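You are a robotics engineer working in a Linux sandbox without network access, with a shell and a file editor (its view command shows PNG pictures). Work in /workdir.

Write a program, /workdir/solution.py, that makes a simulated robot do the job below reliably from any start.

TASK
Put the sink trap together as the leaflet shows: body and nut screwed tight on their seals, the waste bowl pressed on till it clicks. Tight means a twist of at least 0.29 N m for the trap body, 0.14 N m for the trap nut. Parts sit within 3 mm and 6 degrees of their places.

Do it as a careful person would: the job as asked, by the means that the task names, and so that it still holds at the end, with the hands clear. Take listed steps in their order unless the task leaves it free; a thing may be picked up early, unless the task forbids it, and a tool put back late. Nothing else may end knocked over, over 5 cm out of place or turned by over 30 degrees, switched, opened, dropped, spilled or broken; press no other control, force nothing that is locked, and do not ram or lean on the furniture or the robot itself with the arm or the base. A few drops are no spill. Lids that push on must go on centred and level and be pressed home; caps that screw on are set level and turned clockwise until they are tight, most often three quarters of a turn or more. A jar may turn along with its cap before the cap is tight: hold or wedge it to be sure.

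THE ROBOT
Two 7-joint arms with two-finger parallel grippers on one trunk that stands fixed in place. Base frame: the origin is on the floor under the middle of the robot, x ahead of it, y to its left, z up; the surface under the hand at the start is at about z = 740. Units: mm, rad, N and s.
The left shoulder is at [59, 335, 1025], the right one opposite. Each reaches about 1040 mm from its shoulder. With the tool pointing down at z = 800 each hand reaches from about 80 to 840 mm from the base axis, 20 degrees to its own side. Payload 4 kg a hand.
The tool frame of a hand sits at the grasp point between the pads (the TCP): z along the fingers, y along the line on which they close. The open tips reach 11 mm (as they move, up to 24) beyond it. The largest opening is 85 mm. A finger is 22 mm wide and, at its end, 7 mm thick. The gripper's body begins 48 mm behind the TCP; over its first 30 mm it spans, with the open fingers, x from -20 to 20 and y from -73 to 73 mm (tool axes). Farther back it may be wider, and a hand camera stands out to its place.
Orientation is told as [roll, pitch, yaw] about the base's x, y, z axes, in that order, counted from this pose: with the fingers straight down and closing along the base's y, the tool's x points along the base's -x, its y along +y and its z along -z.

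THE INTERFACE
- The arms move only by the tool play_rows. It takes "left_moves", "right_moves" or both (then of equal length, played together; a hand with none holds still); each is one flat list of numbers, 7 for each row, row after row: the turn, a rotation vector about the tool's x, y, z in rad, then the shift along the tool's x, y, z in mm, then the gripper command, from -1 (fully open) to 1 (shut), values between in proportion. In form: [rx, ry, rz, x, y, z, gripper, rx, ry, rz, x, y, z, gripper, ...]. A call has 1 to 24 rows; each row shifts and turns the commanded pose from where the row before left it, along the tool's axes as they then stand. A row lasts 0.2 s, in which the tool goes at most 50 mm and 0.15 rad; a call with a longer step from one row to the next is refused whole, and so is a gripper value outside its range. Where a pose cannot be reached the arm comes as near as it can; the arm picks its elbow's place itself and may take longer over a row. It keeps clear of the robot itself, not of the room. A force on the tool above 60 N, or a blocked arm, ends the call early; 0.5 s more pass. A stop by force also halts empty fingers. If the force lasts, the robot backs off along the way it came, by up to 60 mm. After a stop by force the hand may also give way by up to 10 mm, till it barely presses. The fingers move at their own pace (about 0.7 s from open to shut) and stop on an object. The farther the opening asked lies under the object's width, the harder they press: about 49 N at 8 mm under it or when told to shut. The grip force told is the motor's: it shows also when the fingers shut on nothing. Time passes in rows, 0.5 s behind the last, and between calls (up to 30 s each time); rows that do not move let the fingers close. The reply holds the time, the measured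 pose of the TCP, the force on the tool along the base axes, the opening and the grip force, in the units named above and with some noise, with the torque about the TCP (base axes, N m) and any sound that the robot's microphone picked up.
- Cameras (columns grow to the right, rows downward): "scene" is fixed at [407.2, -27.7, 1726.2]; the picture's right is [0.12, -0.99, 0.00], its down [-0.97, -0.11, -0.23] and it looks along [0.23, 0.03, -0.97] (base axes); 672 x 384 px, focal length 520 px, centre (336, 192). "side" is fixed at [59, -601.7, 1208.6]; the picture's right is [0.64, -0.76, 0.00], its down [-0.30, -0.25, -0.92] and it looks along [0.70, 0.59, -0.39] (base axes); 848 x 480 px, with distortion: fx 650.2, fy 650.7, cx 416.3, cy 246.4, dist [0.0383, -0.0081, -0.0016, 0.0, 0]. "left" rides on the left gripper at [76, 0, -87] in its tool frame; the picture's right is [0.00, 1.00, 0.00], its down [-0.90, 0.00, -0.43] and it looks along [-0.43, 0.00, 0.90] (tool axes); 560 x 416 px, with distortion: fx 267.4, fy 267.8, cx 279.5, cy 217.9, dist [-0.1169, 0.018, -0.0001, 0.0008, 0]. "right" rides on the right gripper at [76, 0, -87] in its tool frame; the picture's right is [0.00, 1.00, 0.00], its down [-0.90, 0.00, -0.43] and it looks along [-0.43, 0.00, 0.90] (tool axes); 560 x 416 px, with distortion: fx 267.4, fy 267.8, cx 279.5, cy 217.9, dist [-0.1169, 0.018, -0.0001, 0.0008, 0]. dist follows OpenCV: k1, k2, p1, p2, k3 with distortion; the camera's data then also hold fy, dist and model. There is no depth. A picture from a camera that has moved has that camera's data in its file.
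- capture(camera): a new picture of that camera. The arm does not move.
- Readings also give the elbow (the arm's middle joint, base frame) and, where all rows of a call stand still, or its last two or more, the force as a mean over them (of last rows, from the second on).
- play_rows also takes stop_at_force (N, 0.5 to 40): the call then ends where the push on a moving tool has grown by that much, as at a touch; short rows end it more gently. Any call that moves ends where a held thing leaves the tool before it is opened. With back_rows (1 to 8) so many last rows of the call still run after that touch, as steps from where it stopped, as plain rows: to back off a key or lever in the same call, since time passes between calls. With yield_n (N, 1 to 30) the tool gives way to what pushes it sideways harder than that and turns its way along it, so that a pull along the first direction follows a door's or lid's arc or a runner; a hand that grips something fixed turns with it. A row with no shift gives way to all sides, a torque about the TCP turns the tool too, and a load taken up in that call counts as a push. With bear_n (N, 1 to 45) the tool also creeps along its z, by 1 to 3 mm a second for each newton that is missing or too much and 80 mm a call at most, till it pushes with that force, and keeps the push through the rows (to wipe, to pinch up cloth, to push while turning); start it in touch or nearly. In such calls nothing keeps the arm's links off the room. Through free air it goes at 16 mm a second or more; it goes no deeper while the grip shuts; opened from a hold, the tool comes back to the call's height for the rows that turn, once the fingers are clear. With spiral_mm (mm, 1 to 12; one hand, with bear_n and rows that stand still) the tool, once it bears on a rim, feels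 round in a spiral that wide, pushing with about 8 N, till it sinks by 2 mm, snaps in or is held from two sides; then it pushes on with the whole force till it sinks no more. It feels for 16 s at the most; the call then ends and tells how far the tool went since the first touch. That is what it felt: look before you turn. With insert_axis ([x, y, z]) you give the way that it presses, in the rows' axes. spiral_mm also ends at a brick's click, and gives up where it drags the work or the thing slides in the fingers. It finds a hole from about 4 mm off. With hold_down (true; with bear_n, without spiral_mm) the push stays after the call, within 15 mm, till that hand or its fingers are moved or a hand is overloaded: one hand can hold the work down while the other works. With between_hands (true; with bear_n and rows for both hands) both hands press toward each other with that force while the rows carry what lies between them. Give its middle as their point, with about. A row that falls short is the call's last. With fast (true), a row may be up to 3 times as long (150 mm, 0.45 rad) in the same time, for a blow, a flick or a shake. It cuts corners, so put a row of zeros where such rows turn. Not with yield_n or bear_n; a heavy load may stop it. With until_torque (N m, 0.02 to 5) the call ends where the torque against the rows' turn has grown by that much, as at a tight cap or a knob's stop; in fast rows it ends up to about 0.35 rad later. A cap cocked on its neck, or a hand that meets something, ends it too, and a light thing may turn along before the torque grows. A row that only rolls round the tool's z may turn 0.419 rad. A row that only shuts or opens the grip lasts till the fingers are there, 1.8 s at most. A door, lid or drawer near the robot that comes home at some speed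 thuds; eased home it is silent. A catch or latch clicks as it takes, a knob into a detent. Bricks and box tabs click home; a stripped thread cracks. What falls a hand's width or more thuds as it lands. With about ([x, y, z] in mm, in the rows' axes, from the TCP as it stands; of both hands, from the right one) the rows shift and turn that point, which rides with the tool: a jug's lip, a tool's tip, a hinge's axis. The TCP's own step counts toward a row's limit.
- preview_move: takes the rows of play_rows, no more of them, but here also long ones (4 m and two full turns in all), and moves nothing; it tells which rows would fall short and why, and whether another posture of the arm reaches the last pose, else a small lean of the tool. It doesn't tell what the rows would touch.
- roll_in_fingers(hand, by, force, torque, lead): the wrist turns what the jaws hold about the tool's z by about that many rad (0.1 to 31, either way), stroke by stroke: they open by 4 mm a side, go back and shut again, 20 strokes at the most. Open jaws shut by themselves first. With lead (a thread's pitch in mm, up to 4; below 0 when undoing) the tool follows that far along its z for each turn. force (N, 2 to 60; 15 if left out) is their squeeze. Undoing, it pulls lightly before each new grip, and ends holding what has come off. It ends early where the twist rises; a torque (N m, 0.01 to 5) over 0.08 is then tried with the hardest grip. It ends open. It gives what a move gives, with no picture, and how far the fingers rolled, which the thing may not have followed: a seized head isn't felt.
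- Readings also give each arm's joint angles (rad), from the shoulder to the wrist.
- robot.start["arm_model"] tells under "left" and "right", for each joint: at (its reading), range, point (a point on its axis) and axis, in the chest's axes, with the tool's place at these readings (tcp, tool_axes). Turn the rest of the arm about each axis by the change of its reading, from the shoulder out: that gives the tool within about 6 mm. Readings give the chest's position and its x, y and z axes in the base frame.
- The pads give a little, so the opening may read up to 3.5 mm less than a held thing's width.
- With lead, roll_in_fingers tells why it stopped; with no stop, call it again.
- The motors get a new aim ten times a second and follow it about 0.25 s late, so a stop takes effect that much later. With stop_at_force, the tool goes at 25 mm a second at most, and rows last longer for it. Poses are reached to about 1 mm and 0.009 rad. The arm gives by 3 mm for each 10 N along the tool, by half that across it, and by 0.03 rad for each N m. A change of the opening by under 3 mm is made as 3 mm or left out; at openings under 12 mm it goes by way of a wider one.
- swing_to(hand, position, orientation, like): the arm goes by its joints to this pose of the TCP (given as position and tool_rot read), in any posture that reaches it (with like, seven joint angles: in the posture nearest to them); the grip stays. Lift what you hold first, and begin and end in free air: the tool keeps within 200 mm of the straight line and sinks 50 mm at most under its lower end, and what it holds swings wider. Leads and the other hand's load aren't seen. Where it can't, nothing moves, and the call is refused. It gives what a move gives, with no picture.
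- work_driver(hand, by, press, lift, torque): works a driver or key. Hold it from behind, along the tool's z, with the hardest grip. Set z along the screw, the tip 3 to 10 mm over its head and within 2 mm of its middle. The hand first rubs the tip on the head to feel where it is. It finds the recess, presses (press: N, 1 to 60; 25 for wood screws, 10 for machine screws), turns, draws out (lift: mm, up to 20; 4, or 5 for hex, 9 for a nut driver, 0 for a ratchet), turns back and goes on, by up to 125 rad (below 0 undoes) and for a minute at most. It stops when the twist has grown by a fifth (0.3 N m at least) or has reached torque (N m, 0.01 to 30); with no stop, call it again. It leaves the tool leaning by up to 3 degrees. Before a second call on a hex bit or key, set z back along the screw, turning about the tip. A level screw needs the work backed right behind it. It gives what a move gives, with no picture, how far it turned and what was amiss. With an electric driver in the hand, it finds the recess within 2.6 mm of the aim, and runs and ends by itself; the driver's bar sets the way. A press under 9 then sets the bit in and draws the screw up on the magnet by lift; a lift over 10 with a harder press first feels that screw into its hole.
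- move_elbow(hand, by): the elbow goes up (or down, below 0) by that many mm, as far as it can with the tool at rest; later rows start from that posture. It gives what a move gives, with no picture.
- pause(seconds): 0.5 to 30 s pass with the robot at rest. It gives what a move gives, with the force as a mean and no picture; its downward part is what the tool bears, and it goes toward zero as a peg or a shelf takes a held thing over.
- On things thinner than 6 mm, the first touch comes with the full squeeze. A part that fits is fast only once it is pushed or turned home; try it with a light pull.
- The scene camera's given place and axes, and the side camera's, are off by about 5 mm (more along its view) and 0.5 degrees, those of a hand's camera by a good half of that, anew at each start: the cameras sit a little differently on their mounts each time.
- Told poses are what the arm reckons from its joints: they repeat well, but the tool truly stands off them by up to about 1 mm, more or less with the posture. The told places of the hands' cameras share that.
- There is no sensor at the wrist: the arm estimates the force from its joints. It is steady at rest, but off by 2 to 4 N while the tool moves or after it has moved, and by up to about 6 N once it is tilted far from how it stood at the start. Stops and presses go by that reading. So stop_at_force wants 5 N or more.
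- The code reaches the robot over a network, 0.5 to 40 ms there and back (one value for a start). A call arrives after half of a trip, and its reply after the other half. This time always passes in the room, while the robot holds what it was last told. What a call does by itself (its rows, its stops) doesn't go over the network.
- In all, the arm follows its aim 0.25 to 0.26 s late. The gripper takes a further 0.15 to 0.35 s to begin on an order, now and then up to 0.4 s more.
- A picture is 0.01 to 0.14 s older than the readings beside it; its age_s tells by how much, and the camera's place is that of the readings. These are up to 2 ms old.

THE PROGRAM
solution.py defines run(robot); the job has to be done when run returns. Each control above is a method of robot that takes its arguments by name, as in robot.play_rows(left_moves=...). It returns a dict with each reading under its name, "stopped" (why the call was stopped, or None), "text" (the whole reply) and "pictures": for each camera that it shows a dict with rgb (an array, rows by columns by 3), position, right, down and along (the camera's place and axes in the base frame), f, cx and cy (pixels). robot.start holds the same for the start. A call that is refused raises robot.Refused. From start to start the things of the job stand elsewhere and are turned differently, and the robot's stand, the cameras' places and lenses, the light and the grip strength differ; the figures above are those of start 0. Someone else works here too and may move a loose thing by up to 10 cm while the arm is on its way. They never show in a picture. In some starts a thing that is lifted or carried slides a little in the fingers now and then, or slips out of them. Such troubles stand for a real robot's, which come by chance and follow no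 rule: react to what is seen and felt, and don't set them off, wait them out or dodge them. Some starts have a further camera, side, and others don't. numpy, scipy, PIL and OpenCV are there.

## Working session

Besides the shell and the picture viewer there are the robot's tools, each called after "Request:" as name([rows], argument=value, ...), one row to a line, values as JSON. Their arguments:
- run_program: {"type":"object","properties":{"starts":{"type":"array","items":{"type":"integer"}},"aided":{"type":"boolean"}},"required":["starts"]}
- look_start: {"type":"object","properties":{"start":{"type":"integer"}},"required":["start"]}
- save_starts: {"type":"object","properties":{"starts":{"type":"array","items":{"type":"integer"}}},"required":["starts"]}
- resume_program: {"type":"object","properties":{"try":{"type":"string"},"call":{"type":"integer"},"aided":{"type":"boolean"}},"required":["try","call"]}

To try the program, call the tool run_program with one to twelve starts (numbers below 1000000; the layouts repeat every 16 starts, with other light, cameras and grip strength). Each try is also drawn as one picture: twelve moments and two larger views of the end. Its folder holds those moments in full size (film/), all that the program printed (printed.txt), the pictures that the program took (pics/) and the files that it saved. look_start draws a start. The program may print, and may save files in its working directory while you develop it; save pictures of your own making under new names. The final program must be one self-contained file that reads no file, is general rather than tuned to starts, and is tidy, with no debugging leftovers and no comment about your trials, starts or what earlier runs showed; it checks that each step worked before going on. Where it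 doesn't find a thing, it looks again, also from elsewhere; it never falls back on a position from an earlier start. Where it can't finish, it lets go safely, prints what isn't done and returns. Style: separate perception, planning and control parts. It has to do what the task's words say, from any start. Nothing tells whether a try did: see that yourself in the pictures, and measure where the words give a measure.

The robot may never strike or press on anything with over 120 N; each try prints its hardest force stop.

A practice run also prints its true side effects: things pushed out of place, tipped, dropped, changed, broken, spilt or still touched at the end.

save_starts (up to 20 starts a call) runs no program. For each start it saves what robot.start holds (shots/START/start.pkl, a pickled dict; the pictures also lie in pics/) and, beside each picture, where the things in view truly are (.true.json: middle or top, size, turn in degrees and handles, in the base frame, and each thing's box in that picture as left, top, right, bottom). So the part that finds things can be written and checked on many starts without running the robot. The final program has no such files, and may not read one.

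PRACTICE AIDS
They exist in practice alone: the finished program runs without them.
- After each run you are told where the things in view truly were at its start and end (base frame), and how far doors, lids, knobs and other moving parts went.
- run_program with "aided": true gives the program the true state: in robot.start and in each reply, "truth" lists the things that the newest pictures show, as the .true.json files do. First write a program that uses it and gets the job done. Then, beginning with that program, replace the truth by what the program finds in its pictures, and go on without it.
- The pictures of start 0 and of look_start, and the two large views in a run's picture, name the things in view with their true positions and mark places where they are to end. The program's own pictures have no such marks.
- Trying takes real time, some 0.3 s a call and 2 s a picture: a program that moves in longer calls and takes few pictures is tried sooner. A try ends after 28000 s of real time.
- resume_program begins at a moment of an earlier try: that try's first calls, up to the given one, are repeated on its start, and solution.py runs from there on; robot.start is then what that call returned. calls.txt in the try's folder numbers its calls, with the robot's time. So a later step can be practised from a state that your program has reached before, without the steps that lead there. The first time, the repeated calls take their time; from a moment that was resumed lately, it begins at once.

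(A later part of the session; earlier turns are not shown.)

Request:
run_program(starts=[136,137,138,139,140,141,142,143,144,145,146,147])

```text
start 136: the program ran to its end; ended at 952 s after 563 calls; force stops 0; side effects: none; picture: runs/092_start136/film.png
truly, at the start (base frame, mm): trap cup middle [632.0, -28.0, 767.0], turned -149.0 degrees; cup seal middle [571.0, 191.0, 754.0], turned -109.0 degrees; dip pipe middle [661.0, 145.0, 794.0], turned -109.0 degrees; pipe seal middle [602.0, 282.0, 755.0], turned -109.0 degrees; waste strainer middle [678.0, -195.0, 752.0], turned -85.0 degrees; waste stopper middle [590.0, -297.0, 760.0], turned -85.0 degrees; trap body middle [684.0, 237.0, 781.0], turned -109.0 degrees; trap nut middle [583.0, -201.0, 755.0], turned -85.0 degrees; waste bowl middle [686.0, -287.0, 765.0], turned -85.0 degrees; parts tray middle [632.0, 221.0, 746.0], turned -109.0 degrees; parts tray middle [634.0, -245.0, 746.0], turned -85.0 degrees
truly, at the end (base frame, mm): trap cup middle [419.0, -6.0, 767.0], turned -123.0 degrees; cup seal middle [420.0, -7.0, 779.0], turned -85.0 degrees; dip pipe middle [419.0, -6.0, 861.0], turned -110.0 degrees; pipe seal middle [420.0, -6.0, 858.0], turned -110.0 degrees; waste strainer middle [419.0, -6.0, 932.0], turned -85.0 degrees; waste stopper middle [420.0, -5.0, 942.0], turned -85.0 degrees; trap body middle [420.0, -19.0, 818.0], turned -87.0 degrees; trap nut middle [419.0, -6.0, 854.0], turned -97.0 degrees; waste bowl middle [419.0, -6.0, 916.0], turned -87.0 degrees; parts tray middle [633.0, 220.0, 746.0], turned -109.0 degrees; parts tray middle [634.0, -245.0, 746.0], turned -85.0 degrees
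set out cup: the cup did not show clearly from all sides
The trap body is tight: 0.61 N m.
The trap nut is tight: 0.50 N m.
The trap is put together.

start 137: the program ran to its end; ended at 867 s after 501 calls; force stops 0; side effects: none; picture: runs/092_start137/film.png
truly, at the start (base frame, mm): trap cup middle [587.0, 71.0, 767.0], turned 73.0 degrees; cup seal middle [547.0, 267.0, 754.0], turned -77.0 degrees; dip pipe middle [648.0, 276.0, 794.0], turned -77.0 degrees; pipe seal middle [526.0, 361.0, 755.0], turned -77.0 degrees; waste strainer middle [636.0, -116.0, 752.0], turned -97.0 degrees; waste stopper middle [529.0, -198.0, 760.0], turned -97.0 degrees; trap body middle [619.0, 366.0, 781.0], turned -77.0 degrees; trap nut middle [541.0, -102.0, 755.0], turned -97.0 degrees; waste bowl middle [625.0, -208.0, 765.0], turned -97.0 degrees; parts tray middle [583.0, 325.0, 746.0], turned -77.0 degrees; parts tray middle [583.0, -156.0, 746.0], turned -97.0 degrees; leaflet middle [848.0, 158.0, 873.0], turned -83.0 degrees
truly, at the end (base frame, mm): trap cup middle [421.0, 2.0, 767.0], turned 61.0 degrees; cup seal middle [422.0, 3.0, 779.0], turned -99.0 degrees; dip pipe middle [421.0, 2.0, 861.0], turned -83.0 degrees; pipe seal middle [421.0, 2.0, 858.0], turned -82.0 degrees; waste strainer middle [421.0, 3.0, 932.0], turned -98.0 degrees; waste stopper middle [421.0, 3.0, 942.0], turned -98.0 degrees; trap body middle [420.0, -11.0, 818.0], turned -93.0 degrees; trap nut middle [421.0, 2.0, 854.0], turned -142.0 degrees; waste bowl middle [421.0, 2.0, 916.0], turned -98.0 degrees; parts tray middle [584.0, 325.0, 746.0], turned -77.0 degrees; parts tray middle [583.0, -156.0, 746.0], turned -97.0 degrees; leaflet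 middle [848.0, 158.0, 873.0], turned -83.0 degrees
The trap body is tight: 0.52 N m.
The trap nut is tight: 0.57 N m.
The trap is put together.

start 138: the program ran to its end; ended at 926 s after 554 calls; force stops 0; side effects: none; picture: runs/092_start138/film.png
truly, at the start (base frame, mm): trap cup middle [583.0, 48.0, 767.0], turned 84.0 degrees; cup seal middle [600.0, 189.0, 754.0], turned -98.0 degrees; dip pipe middle [697.0, 161.0, 794.0], turned -98.0 degrees; pipe seal middle [614.0, 284.0, 755.0], turned -98.0 degrees; waste strainer middle [682.0, -200.0, 752.0], turned -84.0 degrees; waste stopper middle [597.0, -304.0, 760.0], turned -84.0 degrees; trap body middle [703.0, 255.0, 781.0], turned -98.0 degrees; trap nut middle [587.0, -208.0, 755.0], turned -84.0 degrees; waste bowl middle [693.0, -291.0, 765.0], turned -84.0 degrees; parts tray middle [640.0, -251.0, 746.0], turned -84.0 degrees; parts tray middle [655.0, 229.0, 746.0], turned -98.0 degrees
truly, at the end (base frame, mm): trap cup middle [421.0, 2.0, 767.0], turned -8.0 degrees; cup seal middle [421.0, 4.0, 779.0], turned -93.0 degrees; dip pipe middle [421.0, 3.0, 861.0], turned -100.0 degrees; pipe seal middle [422.0, 2.0, 858.0], turned -99.0 degrees; waste strainer middle [422.0, 2.0, 932.0], turned -84.0 degrees; waste stopper middle [422.0, 3.0, 942.0], turned -84.0 degrees; trap body middle [420.0, -11.0, 818.0], turned -95.0 degrees; trap nut middle [421.0, 2.0, 854.0], turned -91.0 degrees; waste bowl middle [421.0, 3.0, 916.0], turned -81.0 degrees; parts tray middle [640.0, -251.0, 746.0], turned -84.0 degrees; parts tray middle [655.0, 229.0, 746.0], turned -98.0 degrees
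set out cup: the trap cup is no longer where it was
set out cup: the trap cup is not in the fingers
The trap body is tight: 0.60 N m.
The trap nut is tight: 0.40 N m.
The trap is put together.

start 139: the program ran to its end; ended at 889 s after 508 calls; force stops 0; side effects: none; picture: runs/092_start139/film.png
truly, at the start (base frame, mm): trap cup middle [652.0, 49.0, 767.0], turned -21.0 degrees; cup seal middle [647.0, 170.0, 754.0], turned -95.0 degrees; dip pipe middle [745.0, 147.0, 794.0], turned -95.0 degrees; pipe seal middle [655.0, 265.0, 755.0], turned -95.0 degrees; waste strainer middle [738.0, -168.0, 752.0], turned -84.0 degrees; waste stopper middle [652.0, -271.0, 760.0], turned -84.0 degrees; trap body middle [746.0, 242.0, 781.0], turned -95.0 degrees; trap nut middle [642.0, -175.0, 755.0], turned -84.0 degrees; waste bowl middle [747.0, -259.0, 765.0], turned -84.0 degrees; parts tray middle [695.0, -218.0, 746.0], turned -84.0 degrees; parts tray middle [699.0, 213.0, 746.0], turned -95.0 degrees
truly, at the end (base frame, mm): trap cup middle [421.0, -8.0, 767.0], turned -10.0 degrees; cup seal middle [420.0, -9.0, 779.0], turned -87.0 degrees; dip pipe middle [421.0, -8.0, 861.0], turned -92.0 degrees; pipe seal middle [421.0, -9.0, 858.0], turned -91.0 degrees; waste strainer middle [421.0, -8.0, 932.0], turned -84.0 degrees; waste stopper middle [421.0, -8.0, 942.0], turned -80.0 degrees; trap body middle [421.0, -22.0, 818.0], turned -89.0 degrees; trap nut middle [421.0, -8.0, 854.0], turned -82.0 degrees; waste bowl middle [421.0, -8.0, 916.0], turned -84.0 degrees; parts tray middle [695.0, -218.0, 746.0], turned -84.0 degrees; parts tray middle [699.0, 213.0, 746.0], turned -95.0 degrees
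The trap body is tight: 0.56 N m.
The trap nut is tight: 0.35 N m.
fit bowl: the waste bowl is no longer where it was
The trap is put together.

start 140: the program ran to its end; ended at 843 s after 496 calls; force stops 0; side effects: none; picture: runs/092_start140/film.png
truly, at the start (base frame, mm): trap cup middle [613.0, 17.0, 767.0], turned 59.0 degrees; cup seal middle [576.0, 193.0, 754.0], turned -109.0 degrees; dip pipe middle [666.0, 146.0, 794.0], turned -109.0 degrees; pipe seal middle [608.0, 283.0, 755.0], turned -109.0 degrees; waste strainer middle [693.0, -211.0, 752.0], turned -103.0 degrees; waste stopper middle [579.0, -282.0, 760.0], turned -103.0 degrees; trap body middle [690.0, 238.0, 781.0], turned -109.0 degrees; trap nut middle [600.0, -188.0, 755.0], turned -103.0 degrees; waste bowl middle [673.0, -301.0, 765.0], turned -103.0 degrees; parts tray middle [638.0, 222.0, 746.0], turned -109.0 degrees; parts tray middle [637.0, -245.0, 746.0], turned -103.0 degrees
truly, at the end (base frame, mm): trap cup middle [418.0, -5.0, 767.0], turned 90.0 degrees; cup seal middle [418.0, -5.0, 779.0], turned -77.0 degrees; dip pipe middle [418.0, -6.0, 861.0], turned -105.0 degrees; pipe seal middle [418.0, -6.0, 858.0], turned -107.0 degrees; waste strainer middle [417.0, -5.0, 932.0], turned -103.0 degrees; waste stopper middle [418.0, -4.0, 942.0], turned -103.0 degrees; trap body middle [419.0, -19.0, 818.0], turned -82.0 degrees; trap nut middle [418.0, -5.0, 854.0], turned -101.0 degrees; waste bowl middle [418.0, -5.0, 916.0], turned -103.0 degrees; parts tray middle [637.0, -246.0, 746.0], turned -103.0 degrees; parts tray middle [638.0, 222.0, 746.0], turned -109.0 degrees
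The trap body is tight: 0.50 N m.
The trap nut is tight: 0.47 N m.
The trap is put together.

start 141: the program ran to its end; ended at 896 s after 525 calls; force stops 0; side effects: none; picture: runs/092_start141/film.png
truly, at the start (base frame, mm): trap cup middle [571.0, 37.0, 767.0], turned -63.0 degrees; cup seal middle [585.0, 184.0, 754.0], turned -87.0 degrees; dip pipe middle [686.0, 175.0, 794.0], turned -87.0 degrees; pipe seal middle [580.0, 280.0, 755.0], turned -87.0 degrees; waste strainer middle [683.0, -179.0, 752.0], turned -90.0 degrees; waste stopper middle [587.0, -273.0, 760.0], turned -90.0 degrees; trap body middle [672.0, 269.0, 781.0], turned -87.0 degrees; trap nut middle [587.0, -177.0, 755.0], turned -90.0 degrees; waste bowl middle [683.0, -271.0, 765.0], turned -90.0 degrees; parts tray middle [635.0, -225.0, 746.0], turned -90.0 degrees; parts tray middle [630.0, 234.0, 746.0], turned -87.0 degrees
truly, at the end (base frame, mm): trap cup middle [418.0, 1.0, 767.0], turned -62.0 degrees; cup seal middle [419.0, 0.0, 779.0], turned -85.0 degrees; dip pipe middle [418.0, 1.0, 861.0], turned -85.0 degrees; pipe seal middle [418.0, 0.0, 858.0], turned -87.0 degrees; waste strainer middle [418.0, 1.0, 932.0], turned -90.0 degrees; waste stopper middle [419.0, 1.0, 942.0], turned -78.0 degrees; trap body middle [419.0, -13.0, 818.0], turned -89.0 degrees; trap nut middle [418.0, 1.0, 854.0], turned -98.0 degrees; waste bowl middle [418.0, 1.0, 916.0], turned -90.0 degrees; parts tray middle [630.0, 234.0, 746.0], turned -87.0 degrees; parts tray middle [635.0, -225.0, 746.0], turned -90.0 degrees
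The trap body is tight: 0.63 N m.
The trap nut is tight: 0.63 N m.
fit stopper: the waste stopper does not sit in the fingers as it should
The trap is put together.

start 142: the program ran to its end; ended at 906 s after 515 calls; force stops 0; side effects: none; picture: runs/092_start142/film.png
truly, at the start (base frame, mm): trap cup middle [617.0, 65.0, 767.0], turned -12.0 degrees; cup seal middle [637.0, 274.0, 754.0], turned -105.0 degrees; dip pipe middle [730.0, 235.0, 794.0], turned -105.0 degrees; pipe seal middle [661.0, 367.0, 755.0], turned -105.0 degrees; waste strainer middle [731.0, -65.0, 752.0], turned -80.0 degrees; waste stopper middle [654.0, -174.0, 760.0], turned -80.0 degrees; trap body middle [746.0, 329.0, 781.0], turned -105.0 degrees; trap nut middle [636.0, -80.0, 755.0], turned -80.0 degrees; waste bowl middle [748.0, -155.0, 765.0], turned -80.0 degrees; parts tray middle [692.0, -118.0, 746.0], turned -80.0 degrees; parts tray middle [696.0, 308.0, 746.0], turned -105.0 degrees
truly, at the end (base frame, mm): trap cup middle [420.0, -2.0, 767.0], turned 7.0 degrees; cup seal middle [421.0, -2.0, 779.0], turned -86.0 degrees; dip pipe middle [420.0, -2.0, 861.0], turned -109.0 degrees; pipe seal middle [420.0, -2.0, 858.0], turned -114.0 degrees; waste strainer middle [419.0, -2.0, 932.0], turned -79.0 degrees; waste stopper middle [420.0, -1.0, 942.0], turned -80.0 degrees; trap body middle [421.0, -15.0, 818.0], turned -88.0 degrees; trap nut middle [420.0, -2.0, 854.0], turned -80.0 degrees; waste bowl middle [420.0, -2.0, 916.0], turned -79.0 degrees; parts tray middle [696.0, 308.0, 746.0], turned -105.0 degrees; parts tray middle [692.0, -118.0, 746.0], turned -80.0 degrees
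The trap body is tight: 0.59 N m.
The trap nut is tight: 0.47 N m.
fit bowl: the waste bowl is no longer where it was
The trap is put together.

start 143: the program ran to its end; ended at 873 s after 509 calls; force stops 0; side effects: none; picture: runs/092_start143/film.png
truly, at the start (base frame, mm): trap cup middle [616.0, -132.0, 767.0], turned 102.0 degrees; cup seal middle [538.0, 93.0, 754.0], turned -109.0 degrees; dip pipe middle [628.0, 47.0, 794.0], turned -109.0 degrees; pipe seal middle [569.0, 183.0, 755.0], turned -109.0 degrees; waste strainer middle [642.0, -299.0, 752.0], turned -85.0 degrees; waste stopper middle [553.0, -401.0, 760.0], turned -85.0 degrees; trap body middle [651.0, 139.0, 781.0], turned -109.0 degrees; trap nut middle [546.0, -305.0, 755.0], turned -85.0 degrees; waste bowl middle [649.0, -391.0, 765.0], turned -85.0 degrees; parts tray middle [597.0, -349.0, 746.0], turned -85.0 degrees; parts tray middle [599.0, 123.0, 746.0], turned -109.0 degrees
truly, at the end (base frame, mm): trap cup middle [419.0, -3.0, 767.0], turned 125.0 degrees; cup seal middle [420.0, -4.0, 779.0], turned -84.0 degrees; dip pipe middle [419.0, -3.0, 861.0], turned -110.0 degrees; pipe seal middle [419.0, -4.0, 858.0], turned -110.0 degrees; waste strainer middle [419.0, -4.0, 932.0], turned -86.0 degrees; waste stopper middle [419.0, -3.0, 942.0], turned -85.0 degrees; trap body middle [420.0, -17.0, 818.0], turned -89.0 degrees; trap nut middle [419.0, -3.0, 854.0], turned -96.0 degrees; waste bowl middle [419.0, -3.0, 916.0], turned -86.0 degrees; parts tray middle [597.0, -349.0, 746.0], turned -85.0 degrees; parts tray middle [599.0, 122.0, 746.0], turned -109.0 degrees; leaflet middle [855.0, -105.0, 873.0], turned -85.0 degrees
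The trap body is tight: 0.58 N m.
The trap nut is tight: 0.61 N m.
The trap is put together.

start 144: the program ran to its end; ended at 901 s after 534 calls; force stops 0; side effects: none; picture: runs/092_start144/film.png
truly, at the start (base frame, mm): trap cup middle [624.0, -96.0, 767.0], turned -7.0 degrees; cup seal middle [598.0, 141.0, 754.0], turned -92.0 degrees; dip pipe middle [697.0, 123.0, 794.0], turned -92.0 degrees; pipe seal middle [602.0, 237.0, 755.0], turned -92.0 degrees; waste strainer middle [702.0, -248.0, 752.0], turned -96.0 degrees; waste stopper middle [597.0, -332.0, 760.0], turned -96.0 degrees; trap body middle [693.0, 217.0, 781.0], turned -92.0 degrees; trap nut middle [607.0, -236.0, 755.0], turned -96.0 degrees; waste bowl middle [693.0, -339.0, 765.0], turned -96.0 degrees; parts tray middle [648.0, 187.0, 746.0], turned -92.0 degrees; parts tray middle [650.0, -289.0, 746.0], turned -96.0 degrees; leaflet middle [906.0, 29.0, 873.0], turned -97.0 degrees
truly, at the end (base frame, mm): trap cup middle [420.0, 5.0, 767.0], turned 4.0 degrees; cup seal middle [420.0, 3.0, 779.0], turned 163.0 degrees; dip pipe middle [419.0, 5.0, 861.0], turned -97.0 degrees; pipe seal middle [419.0, 4.0, 858.0], turned -97.0 degrees; waste strainer middle [419.0, 5.0, 932.0], turned -99.0 degrees; waste stopper middle [419.0, 6.0, 942.0], turned -100.0 degrees; trap body middle [420.0, -9.0, 818.0], turned -87.0 degrees; trap nut middle [420.0, 5.0, 854.0], turned -105.0 degrees; waste bowl middle [419.0, 5.0, 916.0], turned -101.0 degrees; parts tray middle [650.0, -288.0, 746.0], turned -96.0 degrees; parts tray middle [648.0, 188.0, 746.0], turned -93.0 degrees
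fit cup seal: the cup seal is not in the fingers
fit cup seal: the cup seal slipped out of the fingers
The trap body is tight: 0.77 N m.
The trap nut is tight: 0.54 N m.
fit stopper: the waste stopper slipped out of the fingers
The trap is put together.

start 145: the program ran to its end; ended at 897 s after 530 calls; force stops 0; side effects: none; picture: runs/092_start145/film.png
truly, at the start (base frame, mm): trap cup middle [539.0, -64.0, 767.0], turned 4.0 degrees; cup seal middle [553.0, 78.0, 754.0], turned -86.0 degrees; dip pipe middle [654.0, 70.0, 794.0], turned -86.0 degrees; pipe seal middle [547.0, 173.0, 755.0], turned -86.0 degrees; waste strainer middle [633.0, -284.0, 752.0], turned -93.0 degrees; waste stopper middle [532.0, -372.0, 760.0], turned -93.0 degrees; trap body middle [639.0, 164.0, 781.0], turned -86.0 degrees; trap nut middle [537.0, -276.0, 755.0], turned -93.0 degrees; waste bowl middle [628.0, -376.0, 765.0], turned -93.0 degrees; parts tray middle [583.0, -327.0, 746.0], turned -93.0 degrees; parts tray middle [598.0, 129.0, 746.0], turned -86.0 degrees; leaflet middle [835.0, -124.0, 873.0], turned -86.0 degrees
truly, at the end (base frame, mm): trap cup middle [420.0, 6.0, 767.0], turned -11.0 degrees; cup seal middle [421.0, 6.0, 779.0], turned -100.0 degrees; dip pipe middle [420.0, 7.0, 861.0], turned -96.0 degrees; pipe seal middle [420.0, 6.0, 858.0], turned -99.0 degrees; waste strainer middle [421.0, 7.0, 932.0], turned -93.0 degrees; waste stopper middle [421.0, 8.0, 942.0], turned -93.0 degrees; trap body middle [418.0, -7.0, 818.0], turned -99.0 degrees; trap nut middle [420.0, 6.0, 854.0], turned -108.0 degrees; waste bowl middle [420.0, 7.0, 916.0], turned -98.0 degrees; parts tray middle [583.0, -327.0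, 746.0], turned -93.0 degrees; parts tray middle [597.0, 130.0, 746.0], turned -86.0 degrees; leaflet middle [835.0, -124.0, 873.0], turned -86.0 degrees
fit cup seal: the cup seal slipped out of the fingers
The trap body is tight: 0.57 N m.
The trap nut is tight: 0.42 N m.
The trap is put together.

start 146: the program ran to its end; ended at 1136 s after 673 calls; force stops 0; side effects: none; picture: runs/092_start146/film.png
truly, at the start (base frame, mm): trap cup middle [598.0, -34.0, 767.0], turned -38.0 degrees; cup seal middle [579.0, 167.0, 754.0], turned -105.0 degrees; dip pipe middle [671.0, 127.0, 794.0], turned -105.0 degrees; pipe seal middle [604.0, 259.0, 755.0], turned -105.0 degrees; waste strainer middle [685.0, -195.0, 752.0], turned -83.0 degrees; waste stopper middle [602.0, -301.0, 760.0], turned -83.0 degrees; trap body middle [689.0, 220.0, 781.0], turned -105.0 degrees; trap nut middle [590.0, -206.0, 755.0], turned -83.0 degrees; waste bowl middle [697.0, -287.0, 765.0], turned -83.0 degrees; parts tray middle [644.0, -247.0, 746.0], turned -83.0 degrees; parts tray middle [638.0, 200.0, 746.0], turned -105.0 degrees
truly, at the end (base frame, mm): trap cup middle [422.0, -85.0, 767.0], turned 88.0 degrees; cup seal middle [422.0, -84.0, 778.0], turned 108.0 degrees; dip pipe middle [432.0, 195.0, 756.0], turned -112.0 degrees; pipe seal middle [600.0, 31.0, 752.0], turned 178.0 degrees; waste strainer middle [679.0, -213.0, 752.0], turned -76.0 degrees; waste stopper middle [609.0, -327.0, 760.0], turned -76.0 degrees; trap body middle [422.0, -98.0, 818.0], turned -88.0 degrees; trap nut middle [585.0, -234.0, 755.0], turned -76.0 degrees; waste bowl middle [701.0, -302.0, 765.0], turned -76.0 degrees; parts tray middle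 [549.0, 7.0, 746.0], turned -179.0 degrees; parts tray middle [644.0, -269.0, 746.0], turned -76.0 degrees
fit cup seal: the cup seal slipped out of the fingers
fit cup seal: the jaws did not shut on the cup seal as they should
fit cup seal: the fingers met something on their way round the cup seal
fit cup seal: the jaws did not shut on the cup seal as they should
fit cup seal: the cup seal is not in the fingers
fit cup seal: the trap is not where it was
tighten body: the holding hand does not get round the trap
tighten body: the holding hand does not get round the trap
tighten body: the holding hand does not get round the trap
tighten body: the holding hand does not get round the trap
tighten body: the holding hand does not get round the trap
The trap body is tight: 0.54 N m.
fit pipe: the left hand does not reach where it should
fit pipe: the left hand does not reach where it should
fit pipe: the left hand does not reach where it should
fit pipe: the left hand does not reach where it should
fit pipe: the left hand does not reach where it should
fit pipe: the left hand does not reach where it should
fit pipe: the left hand does not reach where it should
fit pipe: the left hand does not reach where it should
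stand clear: the left hand does not reach where it should
stand clear: the left hand does not reach where it should
stand clear: the left hand does not reach where it should
stand clear: the left hand does not reach where it should
stand clear: the left hand does not reach where it should
stand clear: the left hand does not reach where it should
stand clear: the left hand does not reach where it should
stand clear: the left hand does not reach where it should
Not done: fit pipe, fit pipe seal, fit nut, fit bowl, fit strainer, fit stopper, stand clear

start 147: the program ran to its end; ended at 835 s after 487 calls; force stops 0; side effects: none; picture: runs/092_start147/film.png
truly, at the start (base frame, mm): trap cup middle [625.0, 40.0, 767.0], turned 70.0 degrees; cup seal middle [587.0, 227.0, 754.0], turned -90.0 degrees; dip pipe middle [687.0, 213.0, 794.0], turned -90.0 degrees; pipe seal middle [587.0, 323.0, 755.0], turned -90.0 degrees; waste strainer middle [683.0, -129.0, 752.0], turned -90.0 degrees; waste stopper middle [587.0, -223.0, 760.0], turned -90.0 degrees; trap body middle [679.0, 307.0, 781.0], turned -90.0 degrees; trap nut middle [587.0, -127.0, 755.0], turned -90.0 degrees; waste bowl middle [683.0, -221.0, 765.0], turned -90.0 degrees; parts tray middle [635.0, -175.0, 746.0], turned -90.0 degrees; parts tray middle [635.0, 275.0, 746.0], turned -90.0 degrees; leaflet middle [889.0, -25.0, 873.0], turned -78.0 degrees
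truly, at the end (base frame, mm): trap cup middle [420.0, -1.0, 767.0], turned 68.0 degrees; cup seal middle [420.0, -2.0, 779.0], turned -92.0 degrees; dip pipe middle [420.0, -1.0, 861.0], turned -92.0 degrees; pipe seal middle [420.0, -2.0, 858.0], turned -94.0 degrees; waste strainer middle [420.0, -1.0, 932.0], turned -90.0 degrees; waste stopper middle [421.0, 0.0, 942.0], turned -90.0 degrees; trap body middle [419.0, -15.0, 818.0], turned -95.0 degrees; trap nut middle [420.0, -1.0, 854.0], turned -91.0 degrees; waste bowl middle [420.0, -1.0, 916.0], turned -90.0 degrees; parts tray middle [635.0, 275.0, 746.0], turned -90.0 degrees; parts tray middle [635.0, -176.0, 746.0], turned -90.0 degrees
The trap body is tight: 0.61 N m.
The trap nut is tight: 0.58 N m.
The trap is put together.
```

```bash
cd /workdir; cmp solution.py dev/final_d.py && echo "solution = final_d"; ls runs/092_start146/pics/*.png | xargs -n1 basename | sed 's/.png//' | tr '\n' ' '; ls runs/092_start146/film
```

```text
solution = final_d
000_left 000_right 000_scene 000_side 007_left 009_right 013_right 015_right 020_right 034_right 037_right 039_right 042_right 044_right 050_left 053_left 055_left 058_left 061_left 069_left 075_left 088_left 090_left 092_left 095_left 097_left 099_left 109_left 122_left 124_left 126_left 132_left 140_left 142_left 144_left 152_left 163_left 165_left 167_left 174_left 188_left 189_right 190_left 191_right 196_left 197_right 204_left 206_left 208_left 210_left 213_left 215_left 222_left 233_left 234_right 237_left 238_right 242_left 243_right 257_left 258_right 260_left 263_left 265_left 267_left 274_left 276_right 278_left 280_right 282_left 284_right 286_left 289_right 291_left 293_right 295_left 297_right 299_left 301_right 305_left 307_left 309_left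 315_left 325_left 326_right 329_left 330_right 338_left 339_right 350_left 351_right 362_left 363_right 374_left 375_right 385_left 386_right 397_left 398_right 408_left 409_right 413_left 414_right 425_left 426_right 440_left 441_right 456_left 457_right 472_left 473_right 490_left 491_right 505_left 506_right 538_left 539_right 551_left 552_right 557_left 560_left 562_left 564_left 570_left 572_right 574_left 576_right 578_left 581_right 583_left 585_right 587_left 589_right 591_left 593_right 595_left 597_right 601_left 603_left 605_left 607_left 621_left 623_left 625_left 633_left 00_0s.png
01_42s.png
02_87s.png
03_131s.png
04_190s.png
05_268s.png
06_335s.png
07_505s.png
08_702s.png
09_866s.png
10_1021s.png
11_1136s.png
```

View /workdir/runs/092_start146/film.png

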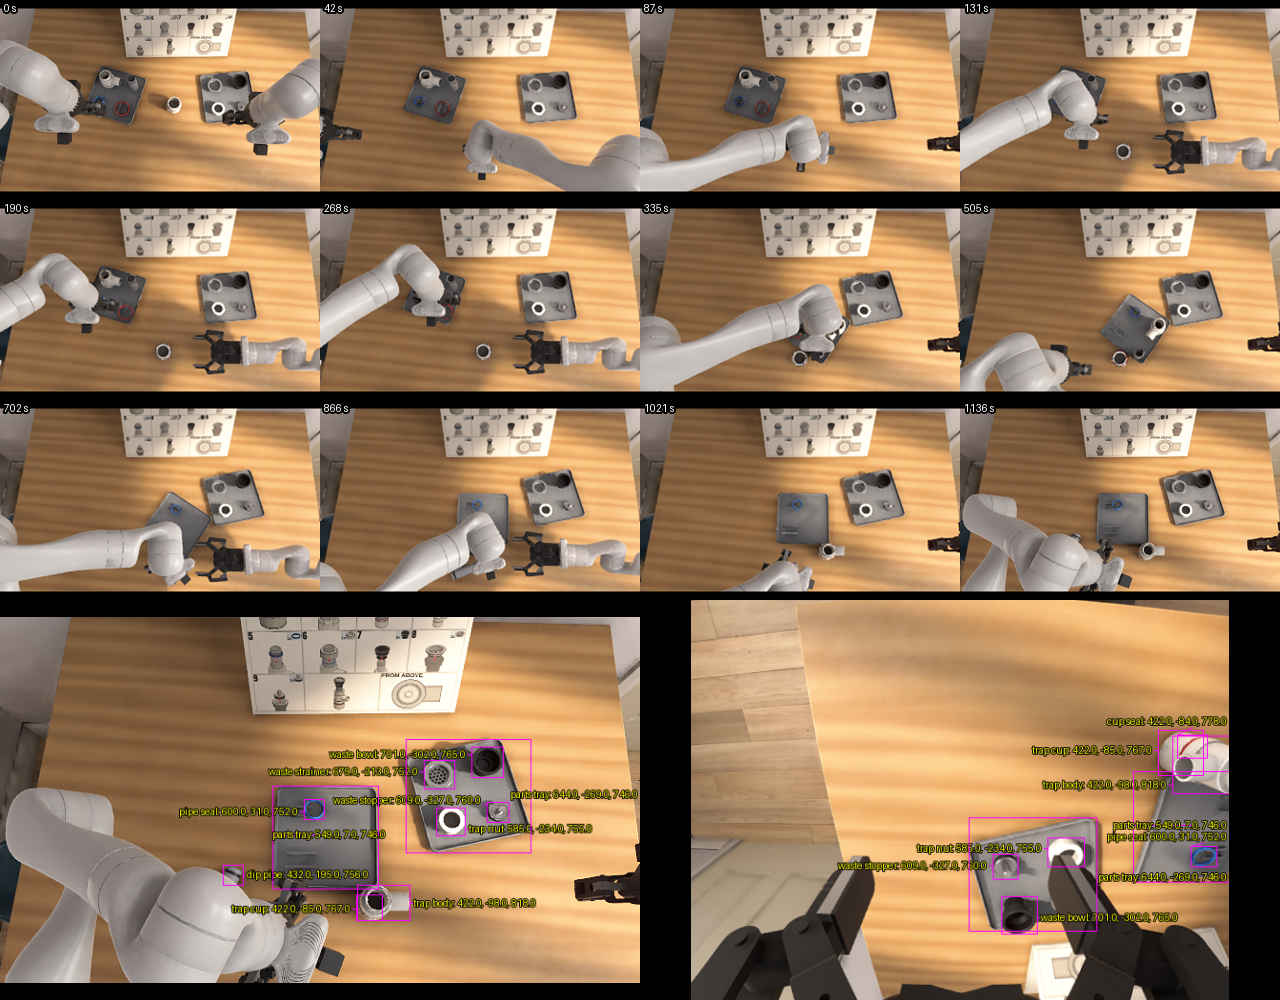

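```bash
cd /workdir; python3 - <<'E'
import cv2,numpy as np
ims=[]
for n in ['075_left','092_left','099_left','109_left','126_left','132_left','144_left','152_left','167_left','174_left','188_left','189_right']:
    im=cv2.imread(f'/workdir/runs/092_start146/pics/{n}.png'); cv2.putText(im,n,(5,20),0,0.7,(0,255,255),2); ims.append(cv2.resize(im,None,fx=0.85,fy=0.85,interpolation=cv2.INTER_AREA))
cv2.imwrite('/workdir/dev/out.png',np.vstack([np.hstack(ims[i:i+4]) for i in (0,4,8)]))
E
awk '$1>=60 && $1<=185' runs/092_start146/calls.txt | awk '{printf "%s:%s:%s ", $1,$2,substr($4,1,4)}'
```

```text
60:121.2:play 61:122.7:play 62:124.0:play 63:125.3:play 64:126.8:play 65:127.9:play 66:128.8:play 67:130.5:play 68:132.2:play 69:133.5:play 70:133.6:capt 71:135.4:play 72:135.4:capt 73:136.8:play 74:136.8:capt 75:142.0:play 76:142.0:capt 77:143.7:play 78:143.7:capt 79:145.0:play 80:145.1:capt 81:149.1:prev 82:150.6:play 83:155.1:play 84:159.4:play 85:163.8:play 86:167.9:play 87:167.9:capt 88:168.6:play 89:170.1:play 90:171.4:play 91:172.5:play 92:173.4:play 93:175.3:play 94:176.8:play 95:181.3:play 96:186.0:play 97:190.3:play 98:190.3:capt 99:192.1:play 100:192.1:capt 101:193.6:play 102:193.6:capt 103:199.3:prev 104:201.0:play 105:202.6:play 106:206.9:play 107:206.9:capt 108:207.7:play 109:209.4:play 110:210.3:play 111:212.2:play 112:213.7:play 113:215.3:play 114:215.3:capt 115:217.0:play 116:217.0:capt 117:218.3:play 118:218.3:capt 119:224.8:prev 120:226.5:play 121:231.1:play 122:235.6:play 123:239.9:play 124:239.9:capt 125:240.6:play 126:242.1:play 127:243.2:play 128:244.3:play 129:245.2:play 130:247.2:play 131:248.9:play 132:253.4:play 133:257.9:play 134:257.9:capt 135:259.6:play 136:259.6:capt 137:261.0:play 138:261.0:capt 139:268.2:prev 140:269.7:play 141:273.4:play 142:277.1:play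 143:281.6:play 144:281.6:capt 145:282.4:play 146:283.1:play 147:284.6:play 148:290.2:play 149:291.5:play 150:295.6:play 151:299.7:play 152:300.8:play 153:301.8:play 154:303.2:play 155:305.0:play 156:305.0:capt 157:305.0:capt 158:305.4:capt 159:305.4:capt 160:306.7:play 161:308.0:play 162:309.1:play 163:310.8:play 164:310.8:capt 165:310.8:capt 166:313.3:play 167:316.6:swin 168:318.5:play 169:320.2:play 170:322.1:play 171:322.1:capt 172:324.0:play 173:324.0:capt 174:325.5:play 175:325.5:capt 176:332.8:play 177:332.8:capt 178:334.7:play 179:334.7:capt 180:336.0:play 181:336.1:capt 182:342.7:prev 183:344.2:play 184:348.7:play 185:353.0:play 
```

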